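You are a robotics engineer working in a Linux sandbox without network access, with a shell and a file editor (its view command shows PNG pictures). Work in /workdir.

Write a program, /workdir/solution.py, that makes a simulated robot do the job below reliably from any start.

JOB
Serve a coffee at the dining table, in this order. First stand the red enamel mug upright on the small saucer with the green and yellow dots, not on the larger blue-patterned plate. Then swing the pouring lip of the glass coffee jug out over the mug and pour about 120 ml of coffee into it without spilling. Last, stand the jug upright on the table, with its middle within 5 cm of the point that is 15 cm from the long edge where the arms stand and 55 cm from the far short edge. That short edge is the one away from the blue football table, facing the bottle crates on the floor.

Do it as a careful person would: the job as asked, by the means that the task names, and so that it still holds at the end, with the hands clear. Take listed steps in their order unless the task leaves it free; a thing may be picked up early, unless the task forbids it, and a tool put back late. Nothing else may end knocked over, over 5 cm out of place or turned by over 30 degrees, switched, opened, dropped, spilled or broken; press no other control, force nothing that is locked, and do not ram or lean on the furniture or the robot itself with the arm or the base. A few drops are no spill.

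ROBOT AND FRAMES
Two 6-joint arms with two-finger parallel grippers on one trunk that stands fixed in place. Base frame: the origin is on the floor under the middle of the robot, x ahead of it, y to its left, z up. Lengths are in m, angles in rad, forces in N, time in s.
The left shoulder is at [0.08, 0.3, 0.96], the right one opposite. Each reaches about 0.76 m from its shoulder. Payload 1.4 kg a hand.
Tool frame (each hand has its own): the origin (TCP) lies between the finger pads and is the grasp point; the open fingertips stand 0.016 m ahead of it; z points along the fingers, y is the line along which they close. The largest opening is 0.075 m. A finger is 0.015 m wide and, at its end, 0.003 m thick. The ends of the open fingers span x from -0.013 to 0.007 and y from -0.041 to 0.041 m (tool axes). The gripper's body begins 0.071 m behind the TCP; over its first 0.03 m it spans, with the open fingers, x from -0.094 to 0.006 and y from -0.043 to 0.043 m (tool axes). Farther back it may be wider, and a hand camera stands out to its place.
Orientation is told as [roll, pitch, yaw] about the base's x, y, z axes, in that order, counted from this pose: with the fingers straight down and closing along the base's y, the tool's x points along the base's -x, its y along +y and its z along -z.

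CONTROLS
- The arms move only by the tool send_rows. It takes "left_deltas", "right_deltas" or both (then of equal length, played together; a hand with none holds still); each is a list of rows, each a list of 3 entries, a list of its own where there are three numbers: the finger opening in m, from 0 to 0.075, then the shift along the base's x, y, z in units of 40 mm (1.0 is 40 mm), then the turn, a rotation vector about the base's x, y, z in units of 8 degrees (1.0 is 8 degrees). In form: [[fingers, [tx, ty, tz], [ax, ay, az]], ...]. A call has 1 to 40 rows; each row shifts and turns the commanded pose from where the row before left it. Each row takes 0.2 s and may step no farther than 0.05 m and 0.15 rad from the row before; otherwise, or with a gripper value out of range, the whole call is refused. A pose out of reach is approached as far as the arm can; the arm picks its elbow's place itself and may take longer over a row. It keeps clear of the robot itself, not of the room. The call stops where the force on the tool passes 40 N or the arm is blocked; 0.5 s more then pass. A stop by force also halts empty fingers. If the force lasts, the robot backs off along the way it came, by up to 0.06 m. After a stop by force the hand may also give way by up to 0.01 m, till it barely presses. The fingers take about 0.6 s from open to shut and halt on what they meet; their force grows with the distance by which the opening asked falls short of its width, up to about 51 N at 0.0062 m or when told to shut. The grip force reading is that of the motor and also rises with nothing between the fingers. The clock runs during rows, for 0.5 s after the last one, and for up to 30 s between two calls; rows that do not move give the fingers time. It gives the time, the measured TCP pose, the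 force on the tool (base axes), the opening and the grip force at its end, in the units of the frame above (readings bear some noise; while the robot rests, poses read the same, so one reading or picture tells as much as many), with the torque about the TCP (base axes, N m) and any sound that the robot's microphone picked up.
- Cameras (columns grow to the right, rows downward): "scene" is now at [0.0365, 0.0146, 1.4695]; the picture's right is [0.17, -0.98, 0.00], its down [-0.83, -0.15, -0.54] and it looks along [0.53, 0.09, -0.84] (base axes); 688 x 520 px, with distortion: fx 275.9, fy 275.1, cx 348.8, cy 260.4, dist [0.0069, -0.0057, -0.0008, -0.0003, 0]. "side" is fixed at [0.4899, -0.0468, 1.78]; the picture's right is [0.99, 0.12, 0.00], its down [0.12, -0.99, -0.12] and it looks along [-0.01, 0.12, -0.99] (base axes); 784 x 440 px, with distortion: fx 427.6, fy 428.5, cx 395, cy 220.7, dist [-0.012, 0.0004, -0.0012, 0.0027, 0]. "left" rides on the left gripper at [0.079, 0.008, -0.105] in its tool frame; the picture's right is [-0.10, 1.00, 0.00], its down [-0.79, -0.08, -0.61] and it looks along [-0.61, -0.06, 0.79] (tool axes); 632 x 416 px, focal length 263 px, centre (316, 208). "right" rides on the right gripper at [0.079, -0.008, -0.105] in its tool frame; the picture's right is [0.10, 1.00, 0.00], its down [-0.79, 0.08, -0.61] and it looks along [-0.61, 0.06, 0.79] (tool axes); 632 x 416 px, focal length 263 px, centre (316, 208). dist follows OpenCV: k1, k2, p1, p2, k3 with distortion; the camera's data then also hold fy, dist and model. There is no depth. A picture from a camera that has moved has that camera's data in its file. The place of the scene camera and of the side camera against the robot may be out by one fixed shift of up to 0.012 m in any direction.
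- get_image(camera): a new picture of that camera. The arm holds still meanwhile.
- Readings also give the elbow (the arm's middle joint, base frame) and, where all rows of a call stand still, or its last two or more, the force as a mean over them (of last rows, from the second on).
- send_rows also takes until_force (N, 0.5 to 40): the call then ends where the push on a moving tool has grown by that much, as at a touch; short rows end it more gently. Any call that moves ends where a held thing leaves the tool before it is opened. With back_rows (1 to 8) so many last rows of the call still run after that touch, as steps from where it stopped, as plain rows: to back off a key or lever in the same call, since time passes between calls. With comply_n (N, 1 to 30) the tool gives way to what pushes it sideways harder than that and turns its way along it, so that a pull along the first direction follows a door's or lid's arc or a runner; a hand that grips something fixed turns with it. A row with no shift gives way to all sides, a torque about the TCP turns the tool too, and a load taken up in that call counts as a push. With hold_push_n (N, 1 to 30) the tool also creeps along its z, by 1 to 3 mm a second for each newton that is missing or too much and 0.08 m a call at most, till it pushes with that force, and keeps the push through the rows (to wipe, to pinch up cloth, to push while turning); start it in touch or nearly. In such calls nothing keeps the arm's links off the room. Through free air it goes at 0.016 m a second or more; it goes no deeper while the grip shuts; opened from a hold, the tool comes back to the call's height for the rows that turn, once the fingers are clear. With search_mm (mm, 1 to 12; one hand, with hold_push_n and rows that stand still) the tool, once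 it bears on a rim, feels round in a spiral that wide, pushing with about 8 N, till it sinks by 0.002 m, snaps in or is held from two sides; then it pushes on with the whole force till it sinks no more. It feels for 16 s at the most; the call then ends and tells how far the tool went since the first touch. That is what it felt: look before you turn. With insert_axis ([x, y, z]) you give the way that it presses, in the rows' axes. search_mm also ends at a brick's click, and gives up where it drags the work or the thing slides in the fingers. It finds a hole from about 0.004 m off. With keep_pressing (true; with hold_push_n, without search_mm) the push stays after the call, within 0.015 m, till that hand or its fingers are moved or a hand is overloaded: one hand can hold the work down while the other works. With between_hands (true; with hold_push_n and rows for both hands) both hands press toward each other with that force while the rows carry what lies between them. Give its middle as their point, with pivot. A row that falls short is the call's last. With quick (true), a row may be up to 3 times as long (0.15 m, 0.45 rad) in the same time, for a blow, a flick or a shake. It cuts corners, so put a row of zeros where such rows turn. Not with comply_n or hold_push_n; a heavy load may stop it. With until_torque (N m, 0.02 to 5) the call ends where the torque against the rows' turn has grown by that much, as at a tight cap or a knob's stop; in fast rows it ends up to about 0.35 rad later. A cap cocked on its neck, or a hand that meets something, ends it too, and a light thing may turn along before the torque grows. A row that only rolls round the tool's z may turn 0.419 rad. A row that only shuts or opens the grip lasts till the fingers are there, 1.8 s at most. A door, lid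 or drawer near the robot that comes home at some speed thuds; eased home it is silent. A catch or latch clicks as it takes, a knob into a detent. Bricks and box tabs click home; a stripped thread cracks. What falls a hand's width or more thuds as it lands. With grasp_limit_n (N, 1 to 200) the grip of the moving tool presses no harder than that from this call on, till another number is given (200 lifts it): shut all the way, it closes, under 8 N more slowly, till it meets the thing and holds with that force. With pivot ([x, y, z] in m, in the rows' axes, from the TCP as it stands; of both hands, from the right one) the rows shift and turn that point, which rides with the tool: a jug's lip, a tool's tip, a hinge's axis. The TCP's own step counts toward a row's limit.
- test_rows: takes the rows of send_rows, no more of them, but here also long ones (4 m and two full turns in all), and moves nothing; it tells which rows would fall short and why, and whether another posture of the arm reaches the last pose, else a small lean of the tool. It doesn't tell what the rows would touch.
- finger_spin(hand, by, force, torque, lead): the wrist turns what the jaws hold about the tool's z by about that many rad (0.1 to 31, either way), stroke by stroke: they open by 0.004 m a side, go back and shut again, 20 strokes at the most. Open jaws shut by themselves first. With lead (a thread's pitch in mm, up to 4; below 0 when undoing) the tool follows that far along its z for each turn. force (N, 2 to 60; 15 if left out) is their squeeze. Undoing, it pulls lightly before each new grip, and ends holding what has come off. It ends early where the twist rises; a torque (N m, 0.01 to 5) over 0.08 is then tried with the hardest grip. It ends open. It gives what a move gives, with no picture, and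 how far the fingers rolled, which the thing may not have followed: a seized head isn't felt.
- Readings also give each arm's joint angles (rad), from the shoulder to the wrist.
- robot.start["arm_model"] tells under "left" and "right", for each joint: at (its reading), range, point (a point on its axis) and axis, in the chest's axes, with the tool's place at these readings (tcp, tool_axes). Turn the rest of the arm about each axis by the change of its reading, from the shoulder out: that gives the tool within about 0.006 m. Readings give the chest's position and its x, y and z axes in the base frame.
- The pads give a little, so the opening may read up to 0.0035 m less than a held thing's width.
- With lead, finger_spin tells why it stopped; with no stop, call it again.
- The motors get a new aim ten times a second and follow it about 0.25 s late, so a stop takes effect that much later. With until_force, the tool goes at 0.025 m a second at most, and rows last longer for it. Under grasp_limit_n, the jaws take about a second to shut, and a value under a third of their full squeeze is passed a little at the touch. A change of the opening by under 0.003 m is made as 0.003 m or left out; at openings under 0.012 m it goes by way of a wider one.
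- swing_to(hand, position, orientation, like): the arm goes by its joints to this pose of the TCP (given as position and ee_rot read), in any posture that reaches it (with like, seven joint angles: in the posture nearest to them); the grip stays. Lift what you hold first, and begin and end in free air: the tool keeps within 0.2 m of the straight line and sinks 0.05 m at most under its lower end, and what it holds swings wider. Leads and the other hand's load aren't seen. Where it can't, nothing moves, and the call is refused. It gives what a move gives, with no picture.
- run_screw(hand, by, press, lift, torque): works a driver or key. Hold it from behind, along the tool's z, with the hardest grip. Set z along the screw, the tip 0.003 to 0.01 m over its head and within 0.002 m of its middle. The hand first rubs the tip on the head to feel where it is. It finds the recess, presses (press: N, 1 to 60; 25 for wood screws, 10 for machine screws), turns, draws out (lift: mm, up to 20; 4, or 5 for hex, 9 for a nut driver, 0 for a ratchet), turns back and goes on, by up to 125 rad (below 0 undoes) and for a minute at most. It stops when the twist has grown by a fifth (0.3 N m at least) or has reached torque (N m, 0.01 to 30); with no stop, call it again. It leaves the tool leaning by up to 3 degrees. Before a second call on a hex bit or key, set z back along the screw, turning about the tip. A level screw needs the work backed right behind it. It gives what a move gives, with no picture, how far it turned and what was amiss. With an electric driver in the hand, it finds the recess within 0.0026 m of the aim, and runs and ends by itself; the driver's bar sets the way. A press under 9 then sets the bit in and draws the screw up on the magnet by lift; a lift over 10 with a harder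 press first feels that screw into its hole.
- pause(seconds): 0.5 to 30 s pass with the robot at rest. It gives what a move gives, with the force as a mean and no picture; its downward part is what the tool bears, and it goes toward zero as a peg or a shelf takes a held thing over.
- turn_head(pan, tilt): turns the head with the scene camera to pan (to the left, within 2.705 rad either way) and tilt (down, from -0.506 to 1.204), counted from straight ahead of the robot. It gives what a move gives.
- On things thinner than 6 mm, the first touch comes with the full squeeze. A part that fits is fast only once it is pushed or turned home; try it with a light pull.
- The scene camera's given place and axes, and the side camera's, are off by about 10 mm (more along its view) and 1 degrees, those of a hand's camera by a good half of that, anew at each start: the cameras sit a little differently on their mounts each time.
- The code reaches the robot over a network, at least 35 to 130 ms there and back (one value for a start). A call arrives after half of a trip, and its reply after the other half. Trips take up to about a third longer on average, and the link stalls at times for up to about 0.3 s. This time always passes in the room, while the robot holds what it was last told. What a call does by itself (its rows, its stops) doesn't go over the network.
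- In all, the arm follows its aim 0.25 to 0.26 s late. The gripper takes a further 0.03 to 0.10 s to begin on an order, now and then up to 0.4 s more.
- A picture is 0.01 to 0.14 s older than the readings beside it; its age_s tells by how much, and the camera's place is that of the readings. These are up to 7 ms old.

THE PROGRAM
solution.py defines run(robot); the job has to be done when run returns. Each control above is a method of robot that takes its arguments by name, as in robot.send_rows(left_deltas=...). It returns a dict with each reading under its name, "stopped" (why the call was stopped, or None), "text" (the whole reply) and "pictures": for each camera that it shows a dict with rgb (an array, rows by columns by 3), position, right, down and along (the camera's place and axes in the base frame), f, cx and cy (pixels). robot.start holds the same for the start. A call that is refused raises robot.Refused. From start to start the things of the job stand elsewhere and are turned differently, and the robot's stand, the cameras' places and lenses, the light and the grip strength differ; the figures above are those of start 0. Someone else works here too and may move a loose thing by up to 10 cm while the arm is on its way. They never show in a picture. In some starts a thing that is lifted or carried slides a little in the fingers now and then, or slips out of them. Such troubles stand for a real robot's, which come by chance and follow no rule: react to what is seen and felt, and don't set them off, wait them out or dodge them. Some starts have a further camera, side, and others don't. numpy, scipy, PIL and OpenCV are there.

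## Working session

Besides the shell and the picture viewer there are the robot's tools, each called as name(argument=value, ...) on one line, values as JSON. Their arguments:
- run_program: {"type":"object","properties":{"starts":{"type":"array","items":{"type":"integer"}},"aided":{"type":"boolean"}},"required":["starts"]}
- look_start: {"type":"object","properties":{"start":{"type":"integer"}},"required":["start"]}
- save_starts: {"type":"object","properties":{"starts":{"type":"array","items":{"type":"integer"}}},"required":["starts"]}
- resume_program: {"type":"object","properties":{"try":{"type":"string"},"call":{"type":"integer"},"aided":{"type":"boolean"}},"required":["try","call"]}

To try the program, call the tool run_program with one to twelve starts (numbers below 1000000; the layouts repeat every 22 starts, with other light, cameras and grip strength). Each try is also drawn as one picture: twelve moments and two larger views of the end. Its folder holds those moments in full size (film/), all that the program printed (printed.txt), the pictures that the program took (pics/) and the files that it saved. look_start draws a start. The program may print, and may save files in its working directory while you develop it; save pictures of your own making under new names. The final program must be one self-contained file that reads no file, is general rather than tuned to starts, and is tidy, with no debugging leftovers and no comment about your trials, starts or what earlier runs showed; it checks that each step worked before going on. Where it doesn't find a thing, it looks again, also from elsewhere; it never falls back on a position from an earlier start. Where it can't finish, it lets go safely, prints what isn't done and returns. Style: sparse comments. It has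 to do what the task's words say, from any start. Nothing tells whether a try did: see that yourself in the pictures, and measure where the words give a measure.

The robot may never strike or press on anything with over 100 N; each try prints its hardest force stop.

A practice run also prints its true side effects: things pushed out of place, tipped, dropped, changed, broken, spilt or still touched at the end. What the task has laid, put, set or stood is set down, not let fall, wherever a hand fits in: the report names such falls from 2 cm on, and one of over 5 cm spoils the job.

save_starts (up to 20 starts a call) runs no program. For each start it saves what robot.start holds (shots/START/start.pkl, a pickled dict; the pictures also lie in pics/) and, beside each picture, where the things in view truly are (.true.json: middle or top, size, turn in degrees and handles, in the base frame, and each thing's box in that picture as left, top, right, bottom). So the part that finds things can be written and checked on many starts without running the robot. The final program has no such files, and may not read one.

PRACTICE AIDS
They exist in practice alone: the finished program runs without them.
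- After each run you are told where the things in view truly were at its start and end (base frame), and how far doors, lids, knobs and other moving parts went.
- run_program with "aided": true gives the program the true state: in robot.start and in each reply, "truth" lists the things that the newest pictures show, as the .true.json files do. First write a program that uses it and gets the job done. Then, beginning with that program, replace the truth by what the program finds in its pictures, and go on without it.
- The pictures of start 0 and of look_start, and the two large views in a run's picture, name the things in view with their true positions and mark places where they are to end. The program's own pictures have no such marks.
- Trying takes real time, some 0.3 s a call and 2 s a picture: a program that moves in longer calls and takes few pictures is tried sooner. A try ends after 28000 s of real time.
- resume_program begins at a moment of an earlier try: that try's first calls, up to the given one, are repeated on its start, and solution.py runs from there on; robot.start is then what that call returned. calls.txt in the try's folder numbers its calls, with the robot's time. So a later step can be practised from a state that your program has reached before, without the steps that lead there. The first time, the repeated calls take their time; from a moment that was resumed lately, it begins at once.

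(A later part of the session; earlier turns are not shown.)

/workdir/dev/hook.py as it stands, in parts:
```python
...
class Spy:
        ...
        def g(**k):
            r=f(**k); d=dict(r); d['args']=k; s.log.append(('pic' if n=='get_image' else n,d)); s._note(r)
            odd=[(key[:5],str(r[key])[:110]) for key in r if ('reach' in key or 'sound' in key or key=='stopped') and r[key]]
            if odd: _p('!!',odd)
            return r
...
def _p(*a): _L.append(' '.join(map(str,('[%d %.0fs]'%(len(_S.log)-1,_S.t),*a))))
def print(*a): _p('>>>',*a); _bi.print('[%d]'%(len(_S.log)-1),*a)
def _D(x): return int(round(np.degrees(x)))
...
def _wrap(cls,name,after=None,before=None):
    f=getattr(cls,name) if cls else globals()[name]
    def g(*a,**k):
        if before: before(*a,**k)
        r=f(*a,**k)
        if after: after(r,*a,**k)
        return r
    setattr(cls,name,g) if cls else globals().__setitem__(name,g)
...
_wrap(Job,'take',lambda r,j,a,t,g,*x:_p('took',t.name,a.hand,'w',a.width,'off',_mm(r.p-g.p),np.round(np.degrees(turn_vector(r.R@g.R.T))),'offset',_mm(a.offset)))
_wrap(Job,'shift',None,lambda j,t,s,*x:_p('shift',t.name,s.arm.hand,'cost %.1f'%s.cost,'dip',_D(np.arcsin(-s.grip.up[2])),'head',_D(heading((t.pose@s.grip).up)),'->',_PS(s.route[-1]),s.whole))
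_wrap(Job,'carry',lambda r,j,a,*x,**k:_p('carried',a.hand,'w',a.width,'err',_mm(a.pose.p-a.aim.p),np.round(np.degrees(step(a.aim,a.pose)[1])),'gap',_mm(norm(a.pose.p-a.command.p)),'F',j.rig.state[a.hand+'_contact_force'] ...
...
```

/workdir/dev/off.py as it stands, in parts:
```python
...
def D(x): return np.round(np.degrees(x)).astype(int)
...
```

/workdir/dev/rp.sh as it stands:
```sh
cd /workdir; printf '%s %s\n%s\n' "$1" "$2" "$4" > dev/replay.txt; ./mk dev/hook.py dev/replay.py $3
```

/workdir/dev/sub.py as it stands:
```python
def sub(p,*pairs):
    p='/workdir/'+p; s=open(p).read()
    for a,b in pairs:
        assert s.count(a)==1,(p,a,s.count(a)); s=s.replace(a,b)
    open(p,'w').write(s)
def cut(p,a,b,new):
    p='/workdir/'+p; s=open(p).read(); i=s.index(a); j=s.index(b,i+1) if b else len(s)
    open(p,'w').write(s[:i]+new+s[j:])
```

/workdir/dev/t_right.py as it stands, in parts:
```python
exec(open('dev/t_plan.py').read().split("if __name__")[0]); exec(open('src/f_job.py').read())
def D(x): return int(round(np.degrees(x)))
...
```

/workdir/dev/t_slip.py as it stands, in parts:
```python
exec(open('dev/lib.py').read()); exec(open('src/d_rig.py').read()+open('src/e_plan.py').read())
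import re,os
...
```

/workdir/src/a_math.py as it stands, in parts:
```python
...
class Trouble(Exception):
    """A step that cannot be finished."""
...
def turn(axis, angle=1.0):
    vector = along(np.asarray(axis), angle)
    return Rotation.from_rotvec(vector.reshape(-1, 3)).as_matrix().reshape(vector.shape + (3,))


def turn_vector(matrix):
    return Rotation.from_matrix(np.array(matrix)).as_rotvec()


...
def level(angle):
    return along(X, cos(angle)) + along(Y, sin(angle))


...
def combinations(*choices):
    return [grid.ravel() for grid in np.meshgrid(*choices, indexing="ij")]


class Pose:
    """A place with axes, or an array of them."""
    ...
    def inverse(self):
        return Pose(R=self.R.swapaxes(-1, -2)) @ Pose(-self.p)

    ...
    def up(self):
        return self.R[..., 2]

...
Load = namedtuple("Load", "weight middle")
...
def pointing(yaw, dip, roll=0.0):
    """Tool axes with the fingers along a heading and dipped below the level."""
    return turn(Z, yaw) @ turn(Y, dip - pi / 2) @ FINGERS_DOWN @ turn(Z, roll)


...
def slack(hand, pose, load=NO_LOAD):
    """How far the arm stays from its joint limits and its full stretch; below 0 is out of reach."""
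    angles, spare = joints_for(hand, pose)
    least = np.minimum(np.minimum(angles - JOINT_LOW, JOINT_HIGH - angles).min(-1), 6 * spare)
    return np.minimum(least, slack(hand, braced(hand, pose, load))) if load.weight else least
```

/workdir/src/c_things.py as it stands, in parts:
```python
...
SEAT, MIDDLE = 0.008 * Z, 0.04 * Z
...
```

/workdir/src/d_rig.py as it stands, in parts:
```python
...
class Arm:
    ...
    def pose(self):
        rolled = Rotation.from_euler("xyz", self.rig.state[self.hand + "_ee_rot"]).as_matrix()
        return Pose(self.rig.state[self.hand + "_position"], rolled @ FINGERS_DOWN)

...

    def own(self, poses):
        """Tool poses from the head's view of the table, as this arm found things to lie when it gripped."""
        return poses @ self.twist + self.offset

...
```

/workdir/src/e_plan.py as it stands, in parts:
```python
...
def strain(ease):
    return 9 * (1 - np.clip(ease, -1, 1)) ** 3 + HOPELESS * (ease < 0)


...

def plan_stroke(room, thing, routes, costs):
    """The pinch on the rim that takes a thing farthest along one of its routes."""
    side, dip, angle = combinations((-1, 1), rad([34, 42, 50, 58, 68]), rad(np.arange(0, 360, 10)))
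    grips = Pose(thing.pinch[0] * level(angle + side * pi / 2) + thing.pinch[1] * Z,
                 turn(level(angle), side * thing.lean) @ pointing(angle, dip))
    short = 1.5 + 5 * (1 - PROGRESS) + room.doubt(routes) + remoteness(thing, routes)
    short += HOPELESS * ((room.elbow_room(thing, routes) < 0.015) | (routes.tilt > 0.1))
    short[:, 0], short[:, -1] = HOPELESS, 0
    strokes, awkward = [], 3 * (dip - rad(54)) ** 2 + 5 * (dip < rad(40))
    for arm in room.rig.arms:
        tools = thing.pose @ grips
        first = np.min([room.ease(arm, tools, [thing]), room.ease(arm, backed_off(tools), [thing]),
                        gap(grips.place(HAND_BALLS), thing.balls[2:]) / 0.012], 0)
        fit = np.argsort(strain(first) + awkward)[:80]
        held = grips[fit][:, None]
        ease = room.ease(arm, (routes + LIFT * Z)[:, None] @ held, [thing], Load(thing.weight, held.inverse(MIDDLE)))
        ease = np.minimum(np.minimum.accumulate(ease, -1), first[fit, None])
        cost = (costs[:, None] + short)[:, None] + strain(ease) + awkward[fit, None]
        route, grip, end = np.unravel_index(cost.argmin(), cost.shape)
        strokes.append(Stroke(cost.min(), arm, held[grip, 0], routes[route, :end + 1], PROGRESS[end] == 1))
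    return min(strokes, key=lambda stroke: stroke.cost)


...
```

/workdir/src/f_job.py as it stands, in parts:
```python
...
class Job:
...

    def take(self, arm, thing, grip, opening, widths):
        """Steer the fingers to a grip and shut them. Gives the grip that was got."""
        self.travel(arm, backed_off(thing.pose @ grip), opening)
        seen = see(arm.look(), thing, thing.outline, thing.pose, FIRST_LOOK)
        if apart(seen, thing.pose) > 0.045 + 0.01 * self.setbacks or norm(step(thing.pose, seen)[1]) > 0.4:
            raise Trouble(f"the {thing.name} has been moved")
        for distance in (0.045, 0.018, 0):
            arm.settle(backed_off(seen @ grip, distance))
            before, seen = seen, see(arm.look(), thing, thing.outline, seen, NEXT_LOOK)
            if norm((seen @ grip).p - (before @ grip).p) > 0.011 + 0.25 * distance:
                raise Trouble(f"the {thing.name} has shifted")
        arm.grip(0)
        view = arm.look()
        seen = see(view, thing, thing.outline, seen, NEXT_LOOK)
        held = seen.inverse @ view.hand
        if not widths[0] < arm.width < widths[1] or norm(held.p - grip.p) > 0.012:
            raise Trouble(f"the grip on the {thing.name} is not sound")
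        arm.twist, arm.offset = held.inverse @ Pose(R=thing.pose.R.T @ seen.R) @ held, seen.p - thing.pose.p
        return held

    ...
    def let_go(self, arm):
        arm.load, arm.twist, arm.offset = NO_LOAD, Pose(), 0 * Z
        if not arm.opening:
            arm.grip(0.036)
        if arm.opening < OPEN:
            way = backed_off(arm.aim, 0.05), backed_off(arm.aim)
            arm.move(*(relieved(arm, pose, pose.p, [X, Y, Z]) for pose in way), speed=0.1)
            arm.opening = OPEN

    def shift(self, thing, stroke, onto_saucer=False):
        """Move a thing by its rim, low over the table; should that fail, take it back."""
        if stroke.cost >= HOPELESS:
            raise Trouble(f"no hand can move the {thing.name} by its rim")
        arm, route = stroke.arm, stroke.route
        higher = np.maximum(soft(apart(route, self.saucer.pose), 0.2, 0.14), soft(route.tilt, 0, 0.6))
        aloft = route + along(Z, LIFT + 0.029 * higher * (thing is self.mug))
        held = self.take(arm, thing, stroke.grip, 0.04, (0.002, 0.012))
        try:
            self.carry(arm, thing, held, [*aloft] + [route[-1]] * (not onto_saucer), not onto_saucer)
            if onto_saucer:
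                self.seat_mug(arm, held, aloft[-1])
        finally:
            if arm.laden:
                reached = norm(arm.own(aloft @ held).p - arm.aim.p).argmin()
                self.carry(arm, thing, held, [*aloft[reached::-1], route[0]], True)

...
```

```bash
cd /workdir && python - <<'EOF'
exec(open('dev/sub.py').read())
sub('src/e_plan.py',('''def plan_stroke(room, thing, routes, costs):''','''def awkwardness(grips):
    dip = np.arcsin(-grips.up[..., 2])
    return 3 * (dip - rad(53)) ** 2 + 5 * (dip < rad(38))


def rocked(room, arm, thing, grip, route):
    """A pinch on a rim, rocked about its closing line as far as its route needs."""
    rocks = rad(np.arange(-10, 11, 2))
    grips = grip @ Pose(R=turn(Y, rocks))
    ease = room.ease(arm, route[:, None] @ grips, [thing], Load(thing.weight, grip.inverse(MIDDLE))).min(0)
    return grips[np.argmin(strain(ease) + awkwardness(grips) + 6 * abs(rocks))]


def plan_stroke(room, thing, routes, costs):'''),
('strokes, awkward = [], 3 * (dip - rad(54)) ** 2 + 5 * (dip < rad(40))','strokes, awkward = [], awkwardness(grips)'))
sub('src/d_rig.py',('''    def own(self, poses):''','''    def align(self, expected, seen, grip):
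        """Note how a thing lies to this arm, against the head's view of it."""
        self.twist, self.offset = grip.inverse @ Pose(R=expected.R.T @ seen.R) @ grip, seen.p - expected.p

    def own(self, poses):'''),
('''"""Tool poses from the head's view of the table, as this arm found things to lie when it gripped."""''','''"""Tool poses from the head's view of the table, as this arm has found things to lie."""'''))
sub('src/f_job.py',('def take(self, arm, thing, grip, opening, widths):','def take(self, arm, thing, grip, opening, widths, route=None):'),
('''        for distance in (0.045, 0.018, 0):
''','''        arm.align(thing.pose, seen, grip)
        grip = rocked(self.room, arm, thing, grip, route) if route else grip
        for distance in (0.045, 0.018, 0):
            if slack(arm.hand, seen @ grip) < 0:
                raise Trouble(f"the {thing.name} is out of reach")
'''),
('''        arm.twist, arm.offset = held.inverse @ Pose(R=thing.pose.R.T @ seen.R) @ held, seen.p - thing.pose.p
''','''        arm.align(thing.pose, seen, held)
'''),
('NO_LOAD, Pose(), 0 * Z\n        if not arm.opening','NO_LOAD, Pose(), arm.offset / 2\n        if not arm.opening'),
('stroke.grip, 0.04, (0.002, 0.012))','stroke.grip, 0.04, (0.002, 0.012), aloft)'))
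sub('dev/hook.py',("_wrap(Job,'shift'","_wrap(None,'rocked',lambda r,room,a,t,g,route:(lambda x:x and _p('rocked',x))(_D(turn_vector(g.R.T@r.R)[1])))\n_wrap(Job,'shift'"))
EOF
python - <<'EOF'
exec(open('/workdir/dev/off.py').read())
side, dip, angle = combinations((-1, 1), rad([34, 42, 50, 58, 68]), rad([0]))
for l in (-2,13): print(D(np.arcsin(-(turn(level(angle), side * rad(l)) @ pointing(angle, dip))[:,2,2])))
print(bool(Pose(np.zeros((3,3)))))
EOF
./mk dev/hook.py
```

```text
[34 42 50 58 68 34 42 50 58 68]
[33 41 48 56 65 33 41 48 56 65]
True
```

run_program(starts=[99,100,101,102,103,104,105,106,107,109,111,112], aided=true)

```text
start 99: the program ran to its end; ended at 188 s after 95 calls; force stops 0; side effects: none; picture: runs/071_start99/film.png
truly, at the start (base frame, m): enamel mug middle [0.478, 0.275, 0.799], turned -18.0 degrees; painted saucer middle [0.426, 0.092, 0.772], turned -125.0 degrees; coffee jug middle [0.622, -0.169, 0.812], turned 140.0 degrees; dining table top [0.742, 0.177, 0.76], turned 45.0 degrees; green chilli sauce bottle middle [0.558, 0.361, 0.837], turned -45.0 degrees; citronella candle middle [0.424, 0.495, 0.802], turned 45.0 degrees; blue-rimmed glass middle [0.18, 0.491, 0.818], turned 55.0 degrees; palm basket middle [0.721, 0.199, 0.796], turned 45.0 degrees; tostada middle [0.721, 0.198, 0.783], turned -135.0 degrees; tostada middle [0.72, 0.198, 0.779], turned 45.0 degrees; tostada middle [0.721, 0.199, 0.775], turned 81.0 degrees; tostada middle [0.72, 0.199, 0.771], turned -99.0 degrees; four-six domino middle [0.812, -0.284, 0.765], turned -169.0 degrees; painted plate middle [0.622, 0.651, 0.772], turned 120.0 degrees; blue-rimmed glass middle [0.428, 0.739, 0.818], turned -136.0 degrees
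truly, at the end (base frame, m): enamel mug middle [0.437, 0.098, 0.807], turned 35.0 degrees; painted saucer middle [0.426, 0.092, 0.772], turned -125.0 degrees; coffee jug middle [0.673, -0.143, 0.812], turned -40.0 degrees; dining table top [0.742, 0.177, 0.76], turned 45.0 degrees; blue-rimmed glass middle [0.18, 0.491, 0.818], turned 55.0 degrees; citronella candle middle [0.424, 0.495, 0.802], turned 45.0 degrees; blue-rimmed glass middle [0.428, 0.739, 0.818], turned -136.0 degrees; green chilli sauce bottle middle [0.558, 0.361, 0.837], turned -45.0 degrees
[95] END cpu 32 ml [0, 77] 113

start 100: the program ran to its end; ended at 236 s after 123 calls; force stops 0; side effects: none; picture: runs/071_start100/film.png
truly, at the start (base frame, m): enamel mug middle [0.588, 0.334, 0.799], turned -110.0 degrees; painted saucer middle [0.555, 0.06, 0.772], turned -23.0 degrees; coffee jug middle [0.689, -0.202, 0.812], turned -91.0 degrees; dining table top [0.85, -0.15, 0.76], turned 0.0 degrees; four-six domino middle [0.573, -0.525, 0.765], turned 146.0 degrees; six-six domino middle [0.652, -0.514, 0.765], turned -169.0 degrees; blue-rimmed glass middle [0.675, 0.47, 0.818], turned 10.0 degrees; blank-one domino middle [0.578, -0.606, 0.765], turned -111.0 degrees; one-three domino middle [0.66, -0.598, 0.765], turned 95.0 degrees; blank-two domino middle [0.735, -0.518, 0.765], turned 143.0 degrees; one-two domino middle [0.586, -0.686, 0.765], turned 72.0 degrees
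truly, at the end (base frame, m): enamel mug middle [0.534, 0.052, 0.807], turned -170.0 degrees; painted saucer middle [0.555, 0.06, 0.772], turned -23.0 degrees; coffee jug middle [0.561, -0.315, 0.812], turned -91.0 degrees; dining table top [0.85, -0.15, 0.76], turned 0.0 degrees; four-six domino middle [0.573, -0.525, 0.765], turned 146.0 degrees; blank-one domino middle [0.578, -0.606, 0.765], turned -111.0 degrees
[123] END cpu 37 ml [0, 80] 117

start 101: the program ran to its end; ended at 199 s after 103 calls; force stops 0; side effects: none; picture: runs/071_start101/film.png
truly, at the start (base frame, m): enamel mug middle [0.509, 0.337, 0.799], turned 127.0 degrees; painted saucer middle [0.53, -0.01, 0.772], turned -85.0 degrees; coffee jug middle [0.525, -0.331, 0.812], turned 30.0 degrees; dining table top [0.85, -0.2, 0.76], turned 0.0 degrees; four-six domino middle [0.573, -0.575, 0.765], turned 146.0 degrees; blue-rimmed glass middle [0.675, 0.42, 0.818], turned 10.0 degrees; six-six domino middle [0.652, -0.564, 0.765], turned -169.0 degrees; blank-one domino middle [0.578, -0.656, 0.765], turned -111.0 degrees; blank-two domino middle [0.735, -0.568, 0.765], turned 143.0 degrees
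truly, at the end (base frame, m): enamel mug middle [0.507, -0.019, 0.807], turned 174.0 degrees; painted saucer middle [0.53, -0.01, 0.772], turned -85.0 degrees; coffee jug middle [0.574, -0.372, 0.812], turned 11.0 degrees; dining table top [0.85, -0.2, 0.76], turned 0.0 degrees; four-six domino middle [0.573, -0.575, 0.765], turned 146.0 degrees
[103] END cpu 32 ml [0, 81] 121

start 102: the program ran to its end; ended at 235 s after 120 calls; force stops 0; side effects: none; picture: runs/071_start102/film.png
truly, at the start (base frame, m): enamel mug middle [0.662, 0.3, 0.799], turned -28.0 degrees; painted saucer middle [0.54, 0.077, 0.772], turned -91.0 degrees; coffee jug middle [0.672, -0.138, 0.812], turned -86.0 degrees; dining table top [0.9, 0.05, 0.76], turned 0.0 degrees; four-six domino middle [0.623, -0.325, 0.765], turned 146.0 degrees; blank-one domino middle [0.628, -0.406, 0.765], turned -111.0 degrees; one-two domino middle [0.636, -0.486, 0.765], turned 72.0 degrees; six-six domino middle [0.702, -0.314, 0.765], turned -169.0 degrees; one-three domino middle [0.71, -0.398, 0.765], turned 95.0 degrees; two-six domino middle [0.625, -0.568, 0.765], turned 58.0 degrees; two-five domino middle [0.713, -0.483, 0.765], turned 116.0 degrees; blank-two domino middle [0.785, -0.318, 0.765], turned 143.0 degrees; three-four domino middle [0.786, -0.4, 0.765], turned 100.0 degrees; two-two domino middle [0.716, -0.577, 0.765], turned -17.0 degrees; blank-three domino middle [0.785, -0.477, 0.765], turned 155.0 degrees
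truly, at the end (base frame, m): enamel mug middle [0.553, 0.071, 0.807], turned -4.0 degrees; painted saucer middle [0.54, 0.077, 0.772], turned -91.0 degrees; coffee jug middle [0.615, -0.136, 0.812], turned 29.0 degrees; dining table top [0.9, 0.05, 0.76], turned 0.0 degrees
[18] the mug is not where it was expected
[120] END cpu 38 ml [0, 81] 124

start 103: the program ran to its end; ended at 180 s after 97 calls; force stops 0; side effects: none; picture: runs/071_start103/film.png
truly, at the start (base frame, m): enamel mug middle [0.561, 0.198, 0.799], turned 27.0 degrees; painted saucer middle [0.552, 0.021, 0.772], turned -105.0 degrees; coffee jug middle [0.617, -0.304, 0.812], turned -105.0 degrees; dining table top [0.9, -0.15, 0.76], turned 0.0 degrees; four-six domino middle [0.623, -0.525, 0.765], turned 146.0 degrees; blue-rimmed glass middle [0.725, 0.47, 0.818], turned 10.0 degrees; six-six domino middle [0.702, -0.514, 0.765], turned -169.0 degrees; blank-one domino middle [0.628, -0.606, 0.765], turned -111.0 degrees; green chilli sauce bottle middle [0.784, 0.18, 0.837], turned -90.0 degrees; one-three domino middle [0.71, -0.598, 0.765], turned 95.0 degrees
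truly, at the end (base frame, m): enamel mug middle [0.565, 0.016, 0.807], turned 7.0 degrees; painted saucer middle [0.552, 0.021, 0.772], turned -105.0 degrees; coffee jug middle [0.617, -0.32, 0.812], turned -78.0 degrees; dining table top [0.9, -0.15, 0.76], turned 0.0 degrees
[97] END cpu 31 ml [0, 56] 118

start 104: the program ran to its end; ended at 272 s after 148 calls; force stops 0; side effects: none; picture: runs/071_start104/film.png
truly, at the start (base frame, m): enamel mug middle [0.551, 0.201, 0.799], turned 127.0 degrees; painted saucer middle [0.559, -0.03, 0.772], turned 180.0 degrees; coffee jug middle [0.592, -0.32, 0.812], turned -178.0 degrees; dining table top [0.9, -0.15, 0.76], turned 0.0 degrees; four-six domino middle [0.623, -0.525, 0.765], turned 146.0 degrees; blue-rimmed glass middle [0.725, 0.47, 0.818], turned 10.0 degrees; six-six domino middle [0.702, -0.514, 0.765], turned -169.0 degrees; blank-one domino middle [0.628, -0.606, 0.765], turned -111.0 degrees; one-three domino middle [0.71, -0.598, 0.765], turned 95.0 degrees
truly, at the end (base frame, m): enamel mug middle [0.535, -0.031, 0.807], turned 173.0 degrees; painted saucer middle [0.559, -0.03, 0.772], turned 180.0 degrees; coffee jug middle [0.606, -0.325, 0.812], turned -80.0 degrees; dining table top [0.9, -0.15, 0.76], turned 0.0 degrees
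[15] the mug has been moved
[83] the jug is not where it was expected
[148] END cpu 49 ml [0, 61] 121

start 105: the program ran to its end; ended at 186 s after 95 calls; force stops 0; side effects: none; picture: runs/071_start105/film.png
truly, at the start (base frame, m): enamel mug middle [0.6, 0.158, 0.799], turned -132.0 degrees; painted saucer middle [0.527, -0.032, 0.772], turned -119.0 degrees; coffee jug middle [0.501, -0.272, 0.812], turned 103.0 degrees; dining table top [0.85, -0.2, 0.76], turned 0.0 degrees; blue-rimmed glass middle [0.675, 0.42, 0.818], turned 10.0 degrees; four-six domino middle [0.573, -0.575, 0.765], turned 146.0 degrees; six-six domino middle [0.652, -0.564, 0.765], turned -169.0 degrees; green chilli sauce bottle middle [0.747, 0.13, 0.837], turned -90.0 degrees; blank-one domino middle [0.578, -0.656, 0.765], turned -111.0 degrees; palm basket middle [0.747, -0.1, 0.796], turned 0.0 degrees; tostada middle [0.747, -0.1, 0.783], turned 180.0 degrees; tostada middle [0.747, -0.1, 0.779], turned 0.0 degrees; tostada middle [0.747, -0.1, 0.775], turned 36.0 degrees; tostada middle [0.747, -0.1, 0.771], turned -144.0 degrees; blank-two domino middle [0.735, -0.568, 0.765], turned 143.0 degrees; one-three domino middle [0.66, -0.648, 0.765], turned 95.0 degrees
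truly, at the end (base frame, m): enamel mug middle [0.509, -0.041, 0.807], turned -165.0 degrees; painted saucer middle [0.527, -0.032, 0.772], turned -119.0 degrees; coffee jug middle [0.582, -0.369, 0.812], turned 10.0 degrees; dining table top [0.85, -0.2, 0.76], turned 0.0 degrees; four-six domino middle [0.573, -0.575, 0.765], turned 146.0 degrees
[95] END cpu 31 ml [0, 90] 116

start 106: the program ran to its end; ended at 197 s after 102 calls; force stops 0; side effects: none; picture: runs/071_start106/film.png
truly, at the start (base frame, m): enamel mug middle [0.639, 0.245, 0.799], turned -7.0 degrees; painted saucer middle [0.532, -0.026, 0.772], turned -122.0 degrees; coffee jug middle [0.517, -0.297, 0.812], turned -99.0 degrees; four-six domino middle [0.573, -0.525, 0.765], turned 146.0 degrees; blue-rimmed glass middle [0.675, 0.47, 0.818], turned 10.0 degrees; six-six domino middle [0.652, -0.514, 0.765], turned -169.0 degrees; blank-one domino middle [0.578, -0.606, 0.765], turned -111.0 degrees; one-three domino middle [0.66, -0.598, 0.765], turned 95.0 degrees; green chilli sauce bottle middle [0.791, 0.18, 0.837], turned -90.0 degrees; blank-two domino middle [0.735, -0.518, 0.765], turned 143.0 degrees; one-two domino middle [0.586, -0.686, 0.765], turned 72.0 degrees
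truly, at the end (base frame, m): enamel mug middle [0.542, -0.036, 0.807], turned -5.0 degrees; painted saucer middle [0.532, -0.026, 0.772], turned -122.0 degrees; coffee jug middle [0.588, -0.325, 0.812], turned 18.0 degrees; four-six domino middle [0.573, -0.525, 0.765], turned 146.0 degrees; blank-one domino middle [0.578, -0.606, 0.765], turned -111.0 degrees
[102] END cpu 33 ml [0, 96] 116

start 107: the program ran to its end; ended at 149 s after 74 calls; force stops 0; side effects: none; picture: runs/071_start107/film.png
truly, at the start (base frame, m): enamel mug middle [0.585, 0.147, 0.799], turned -97.0 degrees; painted saucer middle [0.459, -0.161, 0.772], turned -123.0 degrees; coffee jug middle [0.57, -0.466, 0.812], turned -3.0 degrees; dining table top [0.8, -0.35, 0.76], turned 0.0 degrees; blue-rimmed glass middle [0.625, 0.27, 0.818], turned 10.0 degrees; palm basket middle [0.8, -0.195, 0.796], turned 0.0 degrees; tostada middle [0.8, -0.195, 0.783], turned -180.0 degrees; tostada middle [0.8, -0.195, 0.779], turned 0.0 degrees; tostada middle [0.8, -0.195, 0.771], turned -144.0 degrees
truly, at the end (base frame, m): enamel mug middle [0.439, -0.167, 0.807], turned -175.0 degrees; painted saucer middle [0.459, -0.161, 0.772], turned -123.0 degrees; coffee jug middle [0.528, -0.538, 0.812], turned -11.0 degrees; dining table top [0.8, -0.35, 0.76], turned 0.0 degrees; four-six domino middle [0.523, -0.725, 0.765], turned 146.0 degrees
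[74] END cpu 23 ml [0, 84] 124

start 109: the program ran to its end; ended at 298 s after 152 calls; force stops 0; side effects: none; picture: runs/071_start109/film.png
truly, at the start (base frame, m): enamel mug middle [0.607, 0.286, 0.799], turned -71.0 degrees; painted saucer middle [0.546, 0.055, 0.772], turned -82.0 degrees; coffee jug middle [0.594, -0.184, 0.812], turned -28.0 degrees; dining table top [0.9, -0.05, 0.76], turned 0.0 degrees; four-six domino middle [0.623, -0.425, 0.765], turned 146.0 degrees; blank-one domino middle [0.628, -0.506, 0.765], turned -111.0 degrees; six-six domino middle [0.702, -0.414, 0.765], turned -169.0 degrees; one-three domino middle [0.71, -0.498, 0.765], turned 95.0 degrees; one-two domino middle [0.636, -0.586, 0.765], turned 72.0 degrees; green chilli sauce bottle middle [0.808, 0.28, 0.837], turned -90.0 degrees; blank-two domino middle [0.785, -0.418, 0.765], turned 143.0 degrees; blue-rimmed glass middle [0.725, 0.57, 0.818], turned 10.0 degrees; two-five domino middle [0.713, -0.583, 0.765], turned 116.0 degrees; two-six domino middle [0.625, -0.668, 0.765], turned 58.0 degrees
truly, at the end (base frame, m): enamel mug middle [0.559, 0.046, 0.807], turned -14.0 degrees; painted saucer middle [0.546, 0.055, 0.772], turned -82.0 degrees; coffee jug middle [0.754, -0.252, 0.812], turned -88.0 degrees; dining table top [0.9, -0.05, 0.76], turned 0.0 degrees
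[30] the left arm stopped: stopped in row 19 (left hand): the held thing left the tool; the commanded pose is now the measured one
[76] the right arm stopped: stopped in row 10 (right hand): the held thing left the tool; the commanded pose is now the measured one
[122] the right arm fell short with its load
[144] the right arm fell short with its load
[146] no hand can move the jug by its rim
[147] no hand can move the jug by its rim
[148] no hand can move the jug by its rim
[149] no hand can move the jug by its rim
[150] no hand can move the jug by its rim
[151] no hand can move the jug by its rim
[152] no hand can move the jug by its rim
[152] Not done: the coffee is not poured
[152] Not done: the jug is not in its place
[152] END cpu 66 ml [] 0

start 111: the program ran to its end; ended at 301 s after 163 calls; force stops 0; side effects: none; picture: runs/071_start111/film.png
truly, at the start (base frame, m): enamel mug middle [0.534, 0.272, 0.799], turned 64.0 degrees; painted saucer middle [0.551, 0.085, 0.772], turned -96.0 degrees; coffee jug middle [0.558, -0.121, 0.812], turned -1.0 degrees; dining table top [0.9, -0.05, 0.76], turned 0.0 degrees; blank-one domino middle [0.628, -0.506, 0.765], turned -111.0 degrees; six-six domino middle [0.702, -0.414, 0.765], turned -169.0 degrees; one-three domino middle [0.71, -0.498, 0.765], turned 95.0 degrees; green chilli sauce bottle middle [0.781, 0.28, 0.837], turned -90.0 degrees; one-two domino middle [0.636, -0.586, 0.765], turned 72.0 degrees; blank-two domino middle [0.785, -0.418, 0.765], turned 143.0 degrees; blue-rimmed glass middle [0.725, 0.57, 0.818], turned 10.0 degrees; two-five domino middle [0.713, -0.583, 0.765], turned 116.0 degrees; two-six domino middle [0.625, -0.668, 0.765], turned 58.0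 degrees
truly, at the end (base frame, m): enamel mug middle [0.567, 0.082, 0.807], turned 22.0 degrees; painted saucer middle [0.551, 0.085, 0.772], turned -96.0 degrees; coffee jug middle [0.606, -0.232, 0.812], turned 18.0 degrees; dining table top [0.9, -0.05, 0.76], turned 0.0 degrees
[19] the mug is not where it was expected
[81] the jug cannot be carried with this grip
[163] END cpu 49 ml [0, 72] 112

start 112: the program ran to its end; ended at 487 s after 268 calls; force stops 0; side effects: none; picture: runs/071_start112/film.png
truly, at the start (base frame, m): enamel mug middle [0.516, 0.253, 0.799], turned -177.0 degrees; painted saucer middle [0.576, -0.089, 0.772], turned -133.0 degrees; coffee jug middle [0.666, -0.274, 0.812], turned -89.0 degrees; dining table top [0.85, -0.15, 0.76], turned 0.0 degrees; four-six domino middle [0.573, -0.525, 0.765], turned 146.0 degrees; blue-rimmed glass middle [0.675, 0.47, 0.818], turned 10.0 degrees; six-six domino middle [0.652, -0.514, 0.765], turned -169.0 degrees; blank-one domino middle [0.578, -0.606, 0.765], turned -111.0 degrees; one-three domino middle [0.66, -0.598, 0.765], turned 95.0 degrees; blank-two domino middle [0.735, -0.518, 0.765], turned 143.0 degrees; one-two domino middle [0.586, -0.686, 0.765], turned 72.0 degrees
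truly, at the end (base frame, m): enamel mug middle [0.559, -0.09, 0.807], turned 161.0 degrees; painted saucer middle [0.576, -0.089, 0.772], turned -133.0 degrees; coffee jug middle [0.588, -0.318, 0.812], turned 21.0 degrees; dining table top [0.85, -0.15, 0.76], turned 0.0 degrees; four-six domino middle [0.573, -0.525, 0.765], turned 146.0 degrees; blank-one domino middle [0.578, -0.606, 0.765], turned -111.0 degrees
[15] the mug has been moved
[80] the jug cannot be carried with this grip
[98] the jug cannot be carried with this grip
[135] the jug cannot be carried with this grip
[153] the jug cannot be carried with this grip
[189] the jug cannot be carried with this grip
[208] the jug cannot be carried with this grip
[268] END cpu 88 ml [0, 79] 126
```

```bash
cd /workdir && grep -v "  see\|  ml" runs/071_start109/trace.txt | sed -n '/\[7[0-9] /,$p' | cut -c1-190 | head -34; echo; grep -v "  see\|  ml\|  lip" runs/071_start112/trace.txt | sed -n '/plan/,$p' | sed 's/mug(.*jug/jug/; s/goal.*//' | cut -c1-170 | head -52
```

```text
[75 120s] took jug right w 0.0081 off [ 3 -4 -1] [-0.  1.  4.] offset [ 0 -3 15]
[76 124s] !! [('stopp', 'stopped in row 10 (right hand): the held thing left the tool; the commanded pose is now the measured one')]
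[76 124s] >>> the right arm stopped: stopped in row 10 (right hand): the held thing left the tool; the commanded pose is now the measured one
[80 132s] survey mug(0.551 0.057 0.768 y-15 t0) saucer(0.547 0.062 0.760 y-15 t0) jug(0.616 -0.144 0.760 y54 t0) goal [ 0.639 -0.211] depth 41.0
[80 132s] plan right cost 3.3 az 57 dip 0
[80 132s] shift jug right cost 4.0 dip 41 head 35 -> (0.707 -0.304 0.760 y20 t0) True
[96 154s] took jug right w 0.0086 off [ 3 -4  1] [-0.  0.  3.] offset [-1 -1 16]
[99 165s] carried right w 0.0356 err [ 0  1 -9] [0. 1. 0.] gap 9 F [7.6, 0.8, -0.4]
[101 169s] survey mug(0.551 0.057 0.768 y-15 t0) saucer(0.547 0.062 0.760 y-15 t0) jug(0.718 -0.286 0.760 y21 t0) goal [ 0.639 -0.211] depth 39.7
[101 169s] plan right cost 3.2 az 57 dip 0
[117 194s] took jug right w 0.0151 off [ 4  3 -1] [ 0. -0.  0.] offset [-18 -12  21]
[118 200s] !! [('right', 'row 27 (row 27: joint 4 at its end (1 is at the shoulder); short by 0.016 m and 0.017 rad)')]
[121 213s] !! [('right', "row 1 (row 1: the arm can't take that pose from this posture; short by 0.0 m and 0.052 rad)")]
[122 216s] carried right w 0.0359 err [  2  -6 -12] [-0.  1.  0.] gap 13 F [4.6, 2.0, -2.2]
[122 216s] >>> the right arm fell short with its load
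[124 222s] survey mug(0.551 0.057 0.768 y-15 t0) saucer(0.547 0.062 0.760 y-15 t0) jug(0.749 -0.290 0.760 y10 t0) goal [ 0.639 -0.211] depth 40.0
[124 222s] plan right cost 5.3 az 57 dip 0
[139 245s] took jug right w 0.0151 off [5 3 0] [-0. -1.  1.] offset [-19 -13  19]
[140 252s] !! [('right', 'row 30 (row 30: joint 4 at its end (1 is at the shoulder); short by 0.017 m and 0.035 rad)')]
[144 267s] carried right w 0.0365 err [4 0 8] [-1. -1.  0.] gap 9 F [5.4, 0.5, -1.4]
[144 267s] >>> the right arm fell short with its load
[146 272s] survey mug(0.551 0.057 0.768 y-15 t0) saucer(0.547 0.062 0.760 y-15 t0) jug(0.786 -0.242 0.760 y3 t0) goal [ 0.639 -0.211] depth 40.2
[146 272s] plan right cost 20.5 az 63 dip 7
[146 272s] shift jug right cost 87.8 dip 33 head 12 -> (0.696 -0.242 0.760 y50 t0) True
[146 272s] >>> no hand can move the jug by its rim
[147 272s] survey mug(0.551 0.057 0.768 y-15 t0) saucer(0.547 0.062 0.760 y-15 t0) jug(0.786 -0.242 0.760 y3 t0) goal [ 0.639 -0.211] depth 40.1
[147 272s] plan right cost 20.9 az 63 dip 7
[147 272s] shift jug right cost 91.8 dip 33 head 12 -> (0.696 -0.242 0.760 y50 t0) True
[147 272s] >>> no hand can move the jug by its rim
[148 272s] survey mug(0.551 0.057 0.768 y-15 t0) saucer(0.547 0.062 0.760 y-15 t0) jug(0.786 -0.242 0.760 y3 t0) goal [ 0.639 -0.211] depth 40.2
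[148 272s] plan right cost 21.1 az 63 dip 7
[148 272s] shift jug right cost 93.8 dip 33 head 12 -> (0.696 -0.242 0.760 y50 t0) True
[148 272s] >>> no hand can move the jug by its rim
[149 272s] survey mug(0.551 0.057 0.768 y-15 t0) saucer(0.547 0.062 0.760 y-15 t0) jug(0.786 -0.242 0.760 y3 t0) goal [ 0.639 -0.211] depth 40.2

[46 80s] plan right cost 6.2 az 51 dip 7
[46 80s] shift jug right cost 1.8 dip 41 head 1 -> (0.667 -0.397 0.760 y20 t0) True
[61 102s] took jug right w 0.0073 off [ 4 -5  0] [-0.  1.  1.] offset [-4 15 17]
[64 112s] carried right w 0.0363 err [ 2  1 -6] [ 0.  0. -0.] gap 6 F [5.4, -1.1, 0.6]
[66 116s] survey jug(0.661 -0.384 0.760 y15 t0) 
[66 116s] plan right cost 5.6 az 54 dip 7
[80 137s] took jug right w 0.0155 off [1 3 0] [ 1. -3. -1.] offset [-15   6  24]
[80 137s] >>> the jug cannot be carried with this grip
[84 146s] survey jug(0.660 -0.384 0.760 y15 t0) 
[84 146s] plan right cost 5.6 az 54 dip 7
[98 168s] took jug right w 0.0149 off [ 1  3 -1] [ 1. -2. -1.] offset [-14   6  23]
[98 168s] >>> the jug cannot be carried with this grip
[102 177s] survey jug(0.659 -0.384 0.760 y15 t0) 
[102 177s] plan right cost 5.8 az 54 dip 7
[102 177s] shift jug right cost 1.9 dip 41 head -24 -> (0.692 -0.265 0.760 y50 t0) True
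[117 199s] took jug right w 0.0083 off [ 3 -7  0] [0. 1. 0.] offset [ 0  9 13]
[120 208s] carried right w 0.036 err [ 0  2 -6] [-0.  1. -0.] gap 6 F [5.8, 0.2, -0.4]
[122 212s] survey jug(0.691 -0.264 0.760 y44 t0) 
[122 212s] plan right cost 5.8 az 51 dip 7
[135 232s] took jug right w 0.0155 off [2 3 0] [ 1. -2. -1.] offset [-16   6  27]
[135 232s] >>> the jug cannot be carried with this grip
[139 241s] survey jug(0.692 -0.266 0.760 y45 t0) 
[139 241s] plan right cost 5.8 az 54 dip 7
[153 261s] took jug right w 0.0152 off [ 1  3 -3] [-1. -5. -0.] offset [-21   7  27]
[153 261s] >>> the jug cannot be carried with this grip
[157 271s] survey jug(0.689 -0.267 0.760 y42 t0) 
[157 271s] plan right cost 5.8 az 54 dip 7
[157 271s] shift jug right cost 1.4 dip 41 head 3 -> (0.689 -0.267 0.760 y80 t0) True
[171 292s] took jug right w 0.0079 off [ 3 -7 -1] [ 0.  1. -0.] offset [-9 15 15]
[174 301s] carried right w 0.0356 err [ 1  2 -6] [-0.  1. -1.] gap 7 F [5.7, 0.2, -0.7]
[176 305s] survey jug(0.682 -0.254 0.760 y72 t0) 
[176 305s] plan right cost 5.7 az 54 dip 7
[189 325s] took jug right w 0.0152 off [2 3 0] [ 1. -2. -1.] offset [-18   5  26]
[189 325s] >>> the jug cannot be carried with this grip
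[193 335s] survey jug(0.681 -0.256 0.760 y69 t0) 
[193 335s] plan right cost 6.8 az 54 dip 7
[208 357s] took jug right w 0.0152 off [ 0  4 -2] [-1. -4. -1.] offset [-20   3  26]
[208 357s] >>> the jug cannot be carried with this grip
[212 366s] survey jug(0.680 -0.260 0.760 y66 t0) 
[212 366s] plan right cost 8.0 az 54 dip 7
[212 366s] shift jug right cost 1.7 dip 41 head 17 -> (0.680 -0.260 0.760 y100 t0) True
[227 388s] took jug right w 0.0086 off [ 1 -7  2] [0. 0. 1.] offset [-9 14 15]
[230 398s] carried right w 0.0356 err [ 2  0 -7] [-0.  1. -0.] gap 7 F [6.1, -0.9, 0.7]
[232 402s] survey jug(0.673 -0.245 0.760 y99 t0) 
[232 402s] plan right cost 7.9 az 54 dip 7
[243 420s] took jug right w 0.0152 off [ 2  3 -2] [-0. -2. -2.] offset [-20   3  21]
[244 427s] carried right w 0.0152 err [5 2 2] [ 1. -0.  0.] gap 61 F [4.7, 1.5, -8.8]
[253 444s] dose 75.0 had 0.0 onset 52.3 rest 40.7 felt 34.7 seen 39.3 true 41 w 0.0152 gap 42 az 54 slack 0.14
[259 454s] dose 41.0 had 78.7 onset 59.5 rest 47.5 felt 41.5 seen 46.2 true 48 w 0.0152 gap 46 az 54 slack 0.12
[266 481s] carried right w 0.036 err [ 0  1 -6] [ 0.  0. -0.] gap 6 F [3.6, -0.1, -2.9]
[268 487s] survey jug(0.584 -0.295 0.760 y110 t0) 
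[268 487s] >>> END cpu 88 ml [0, 79] 126
```

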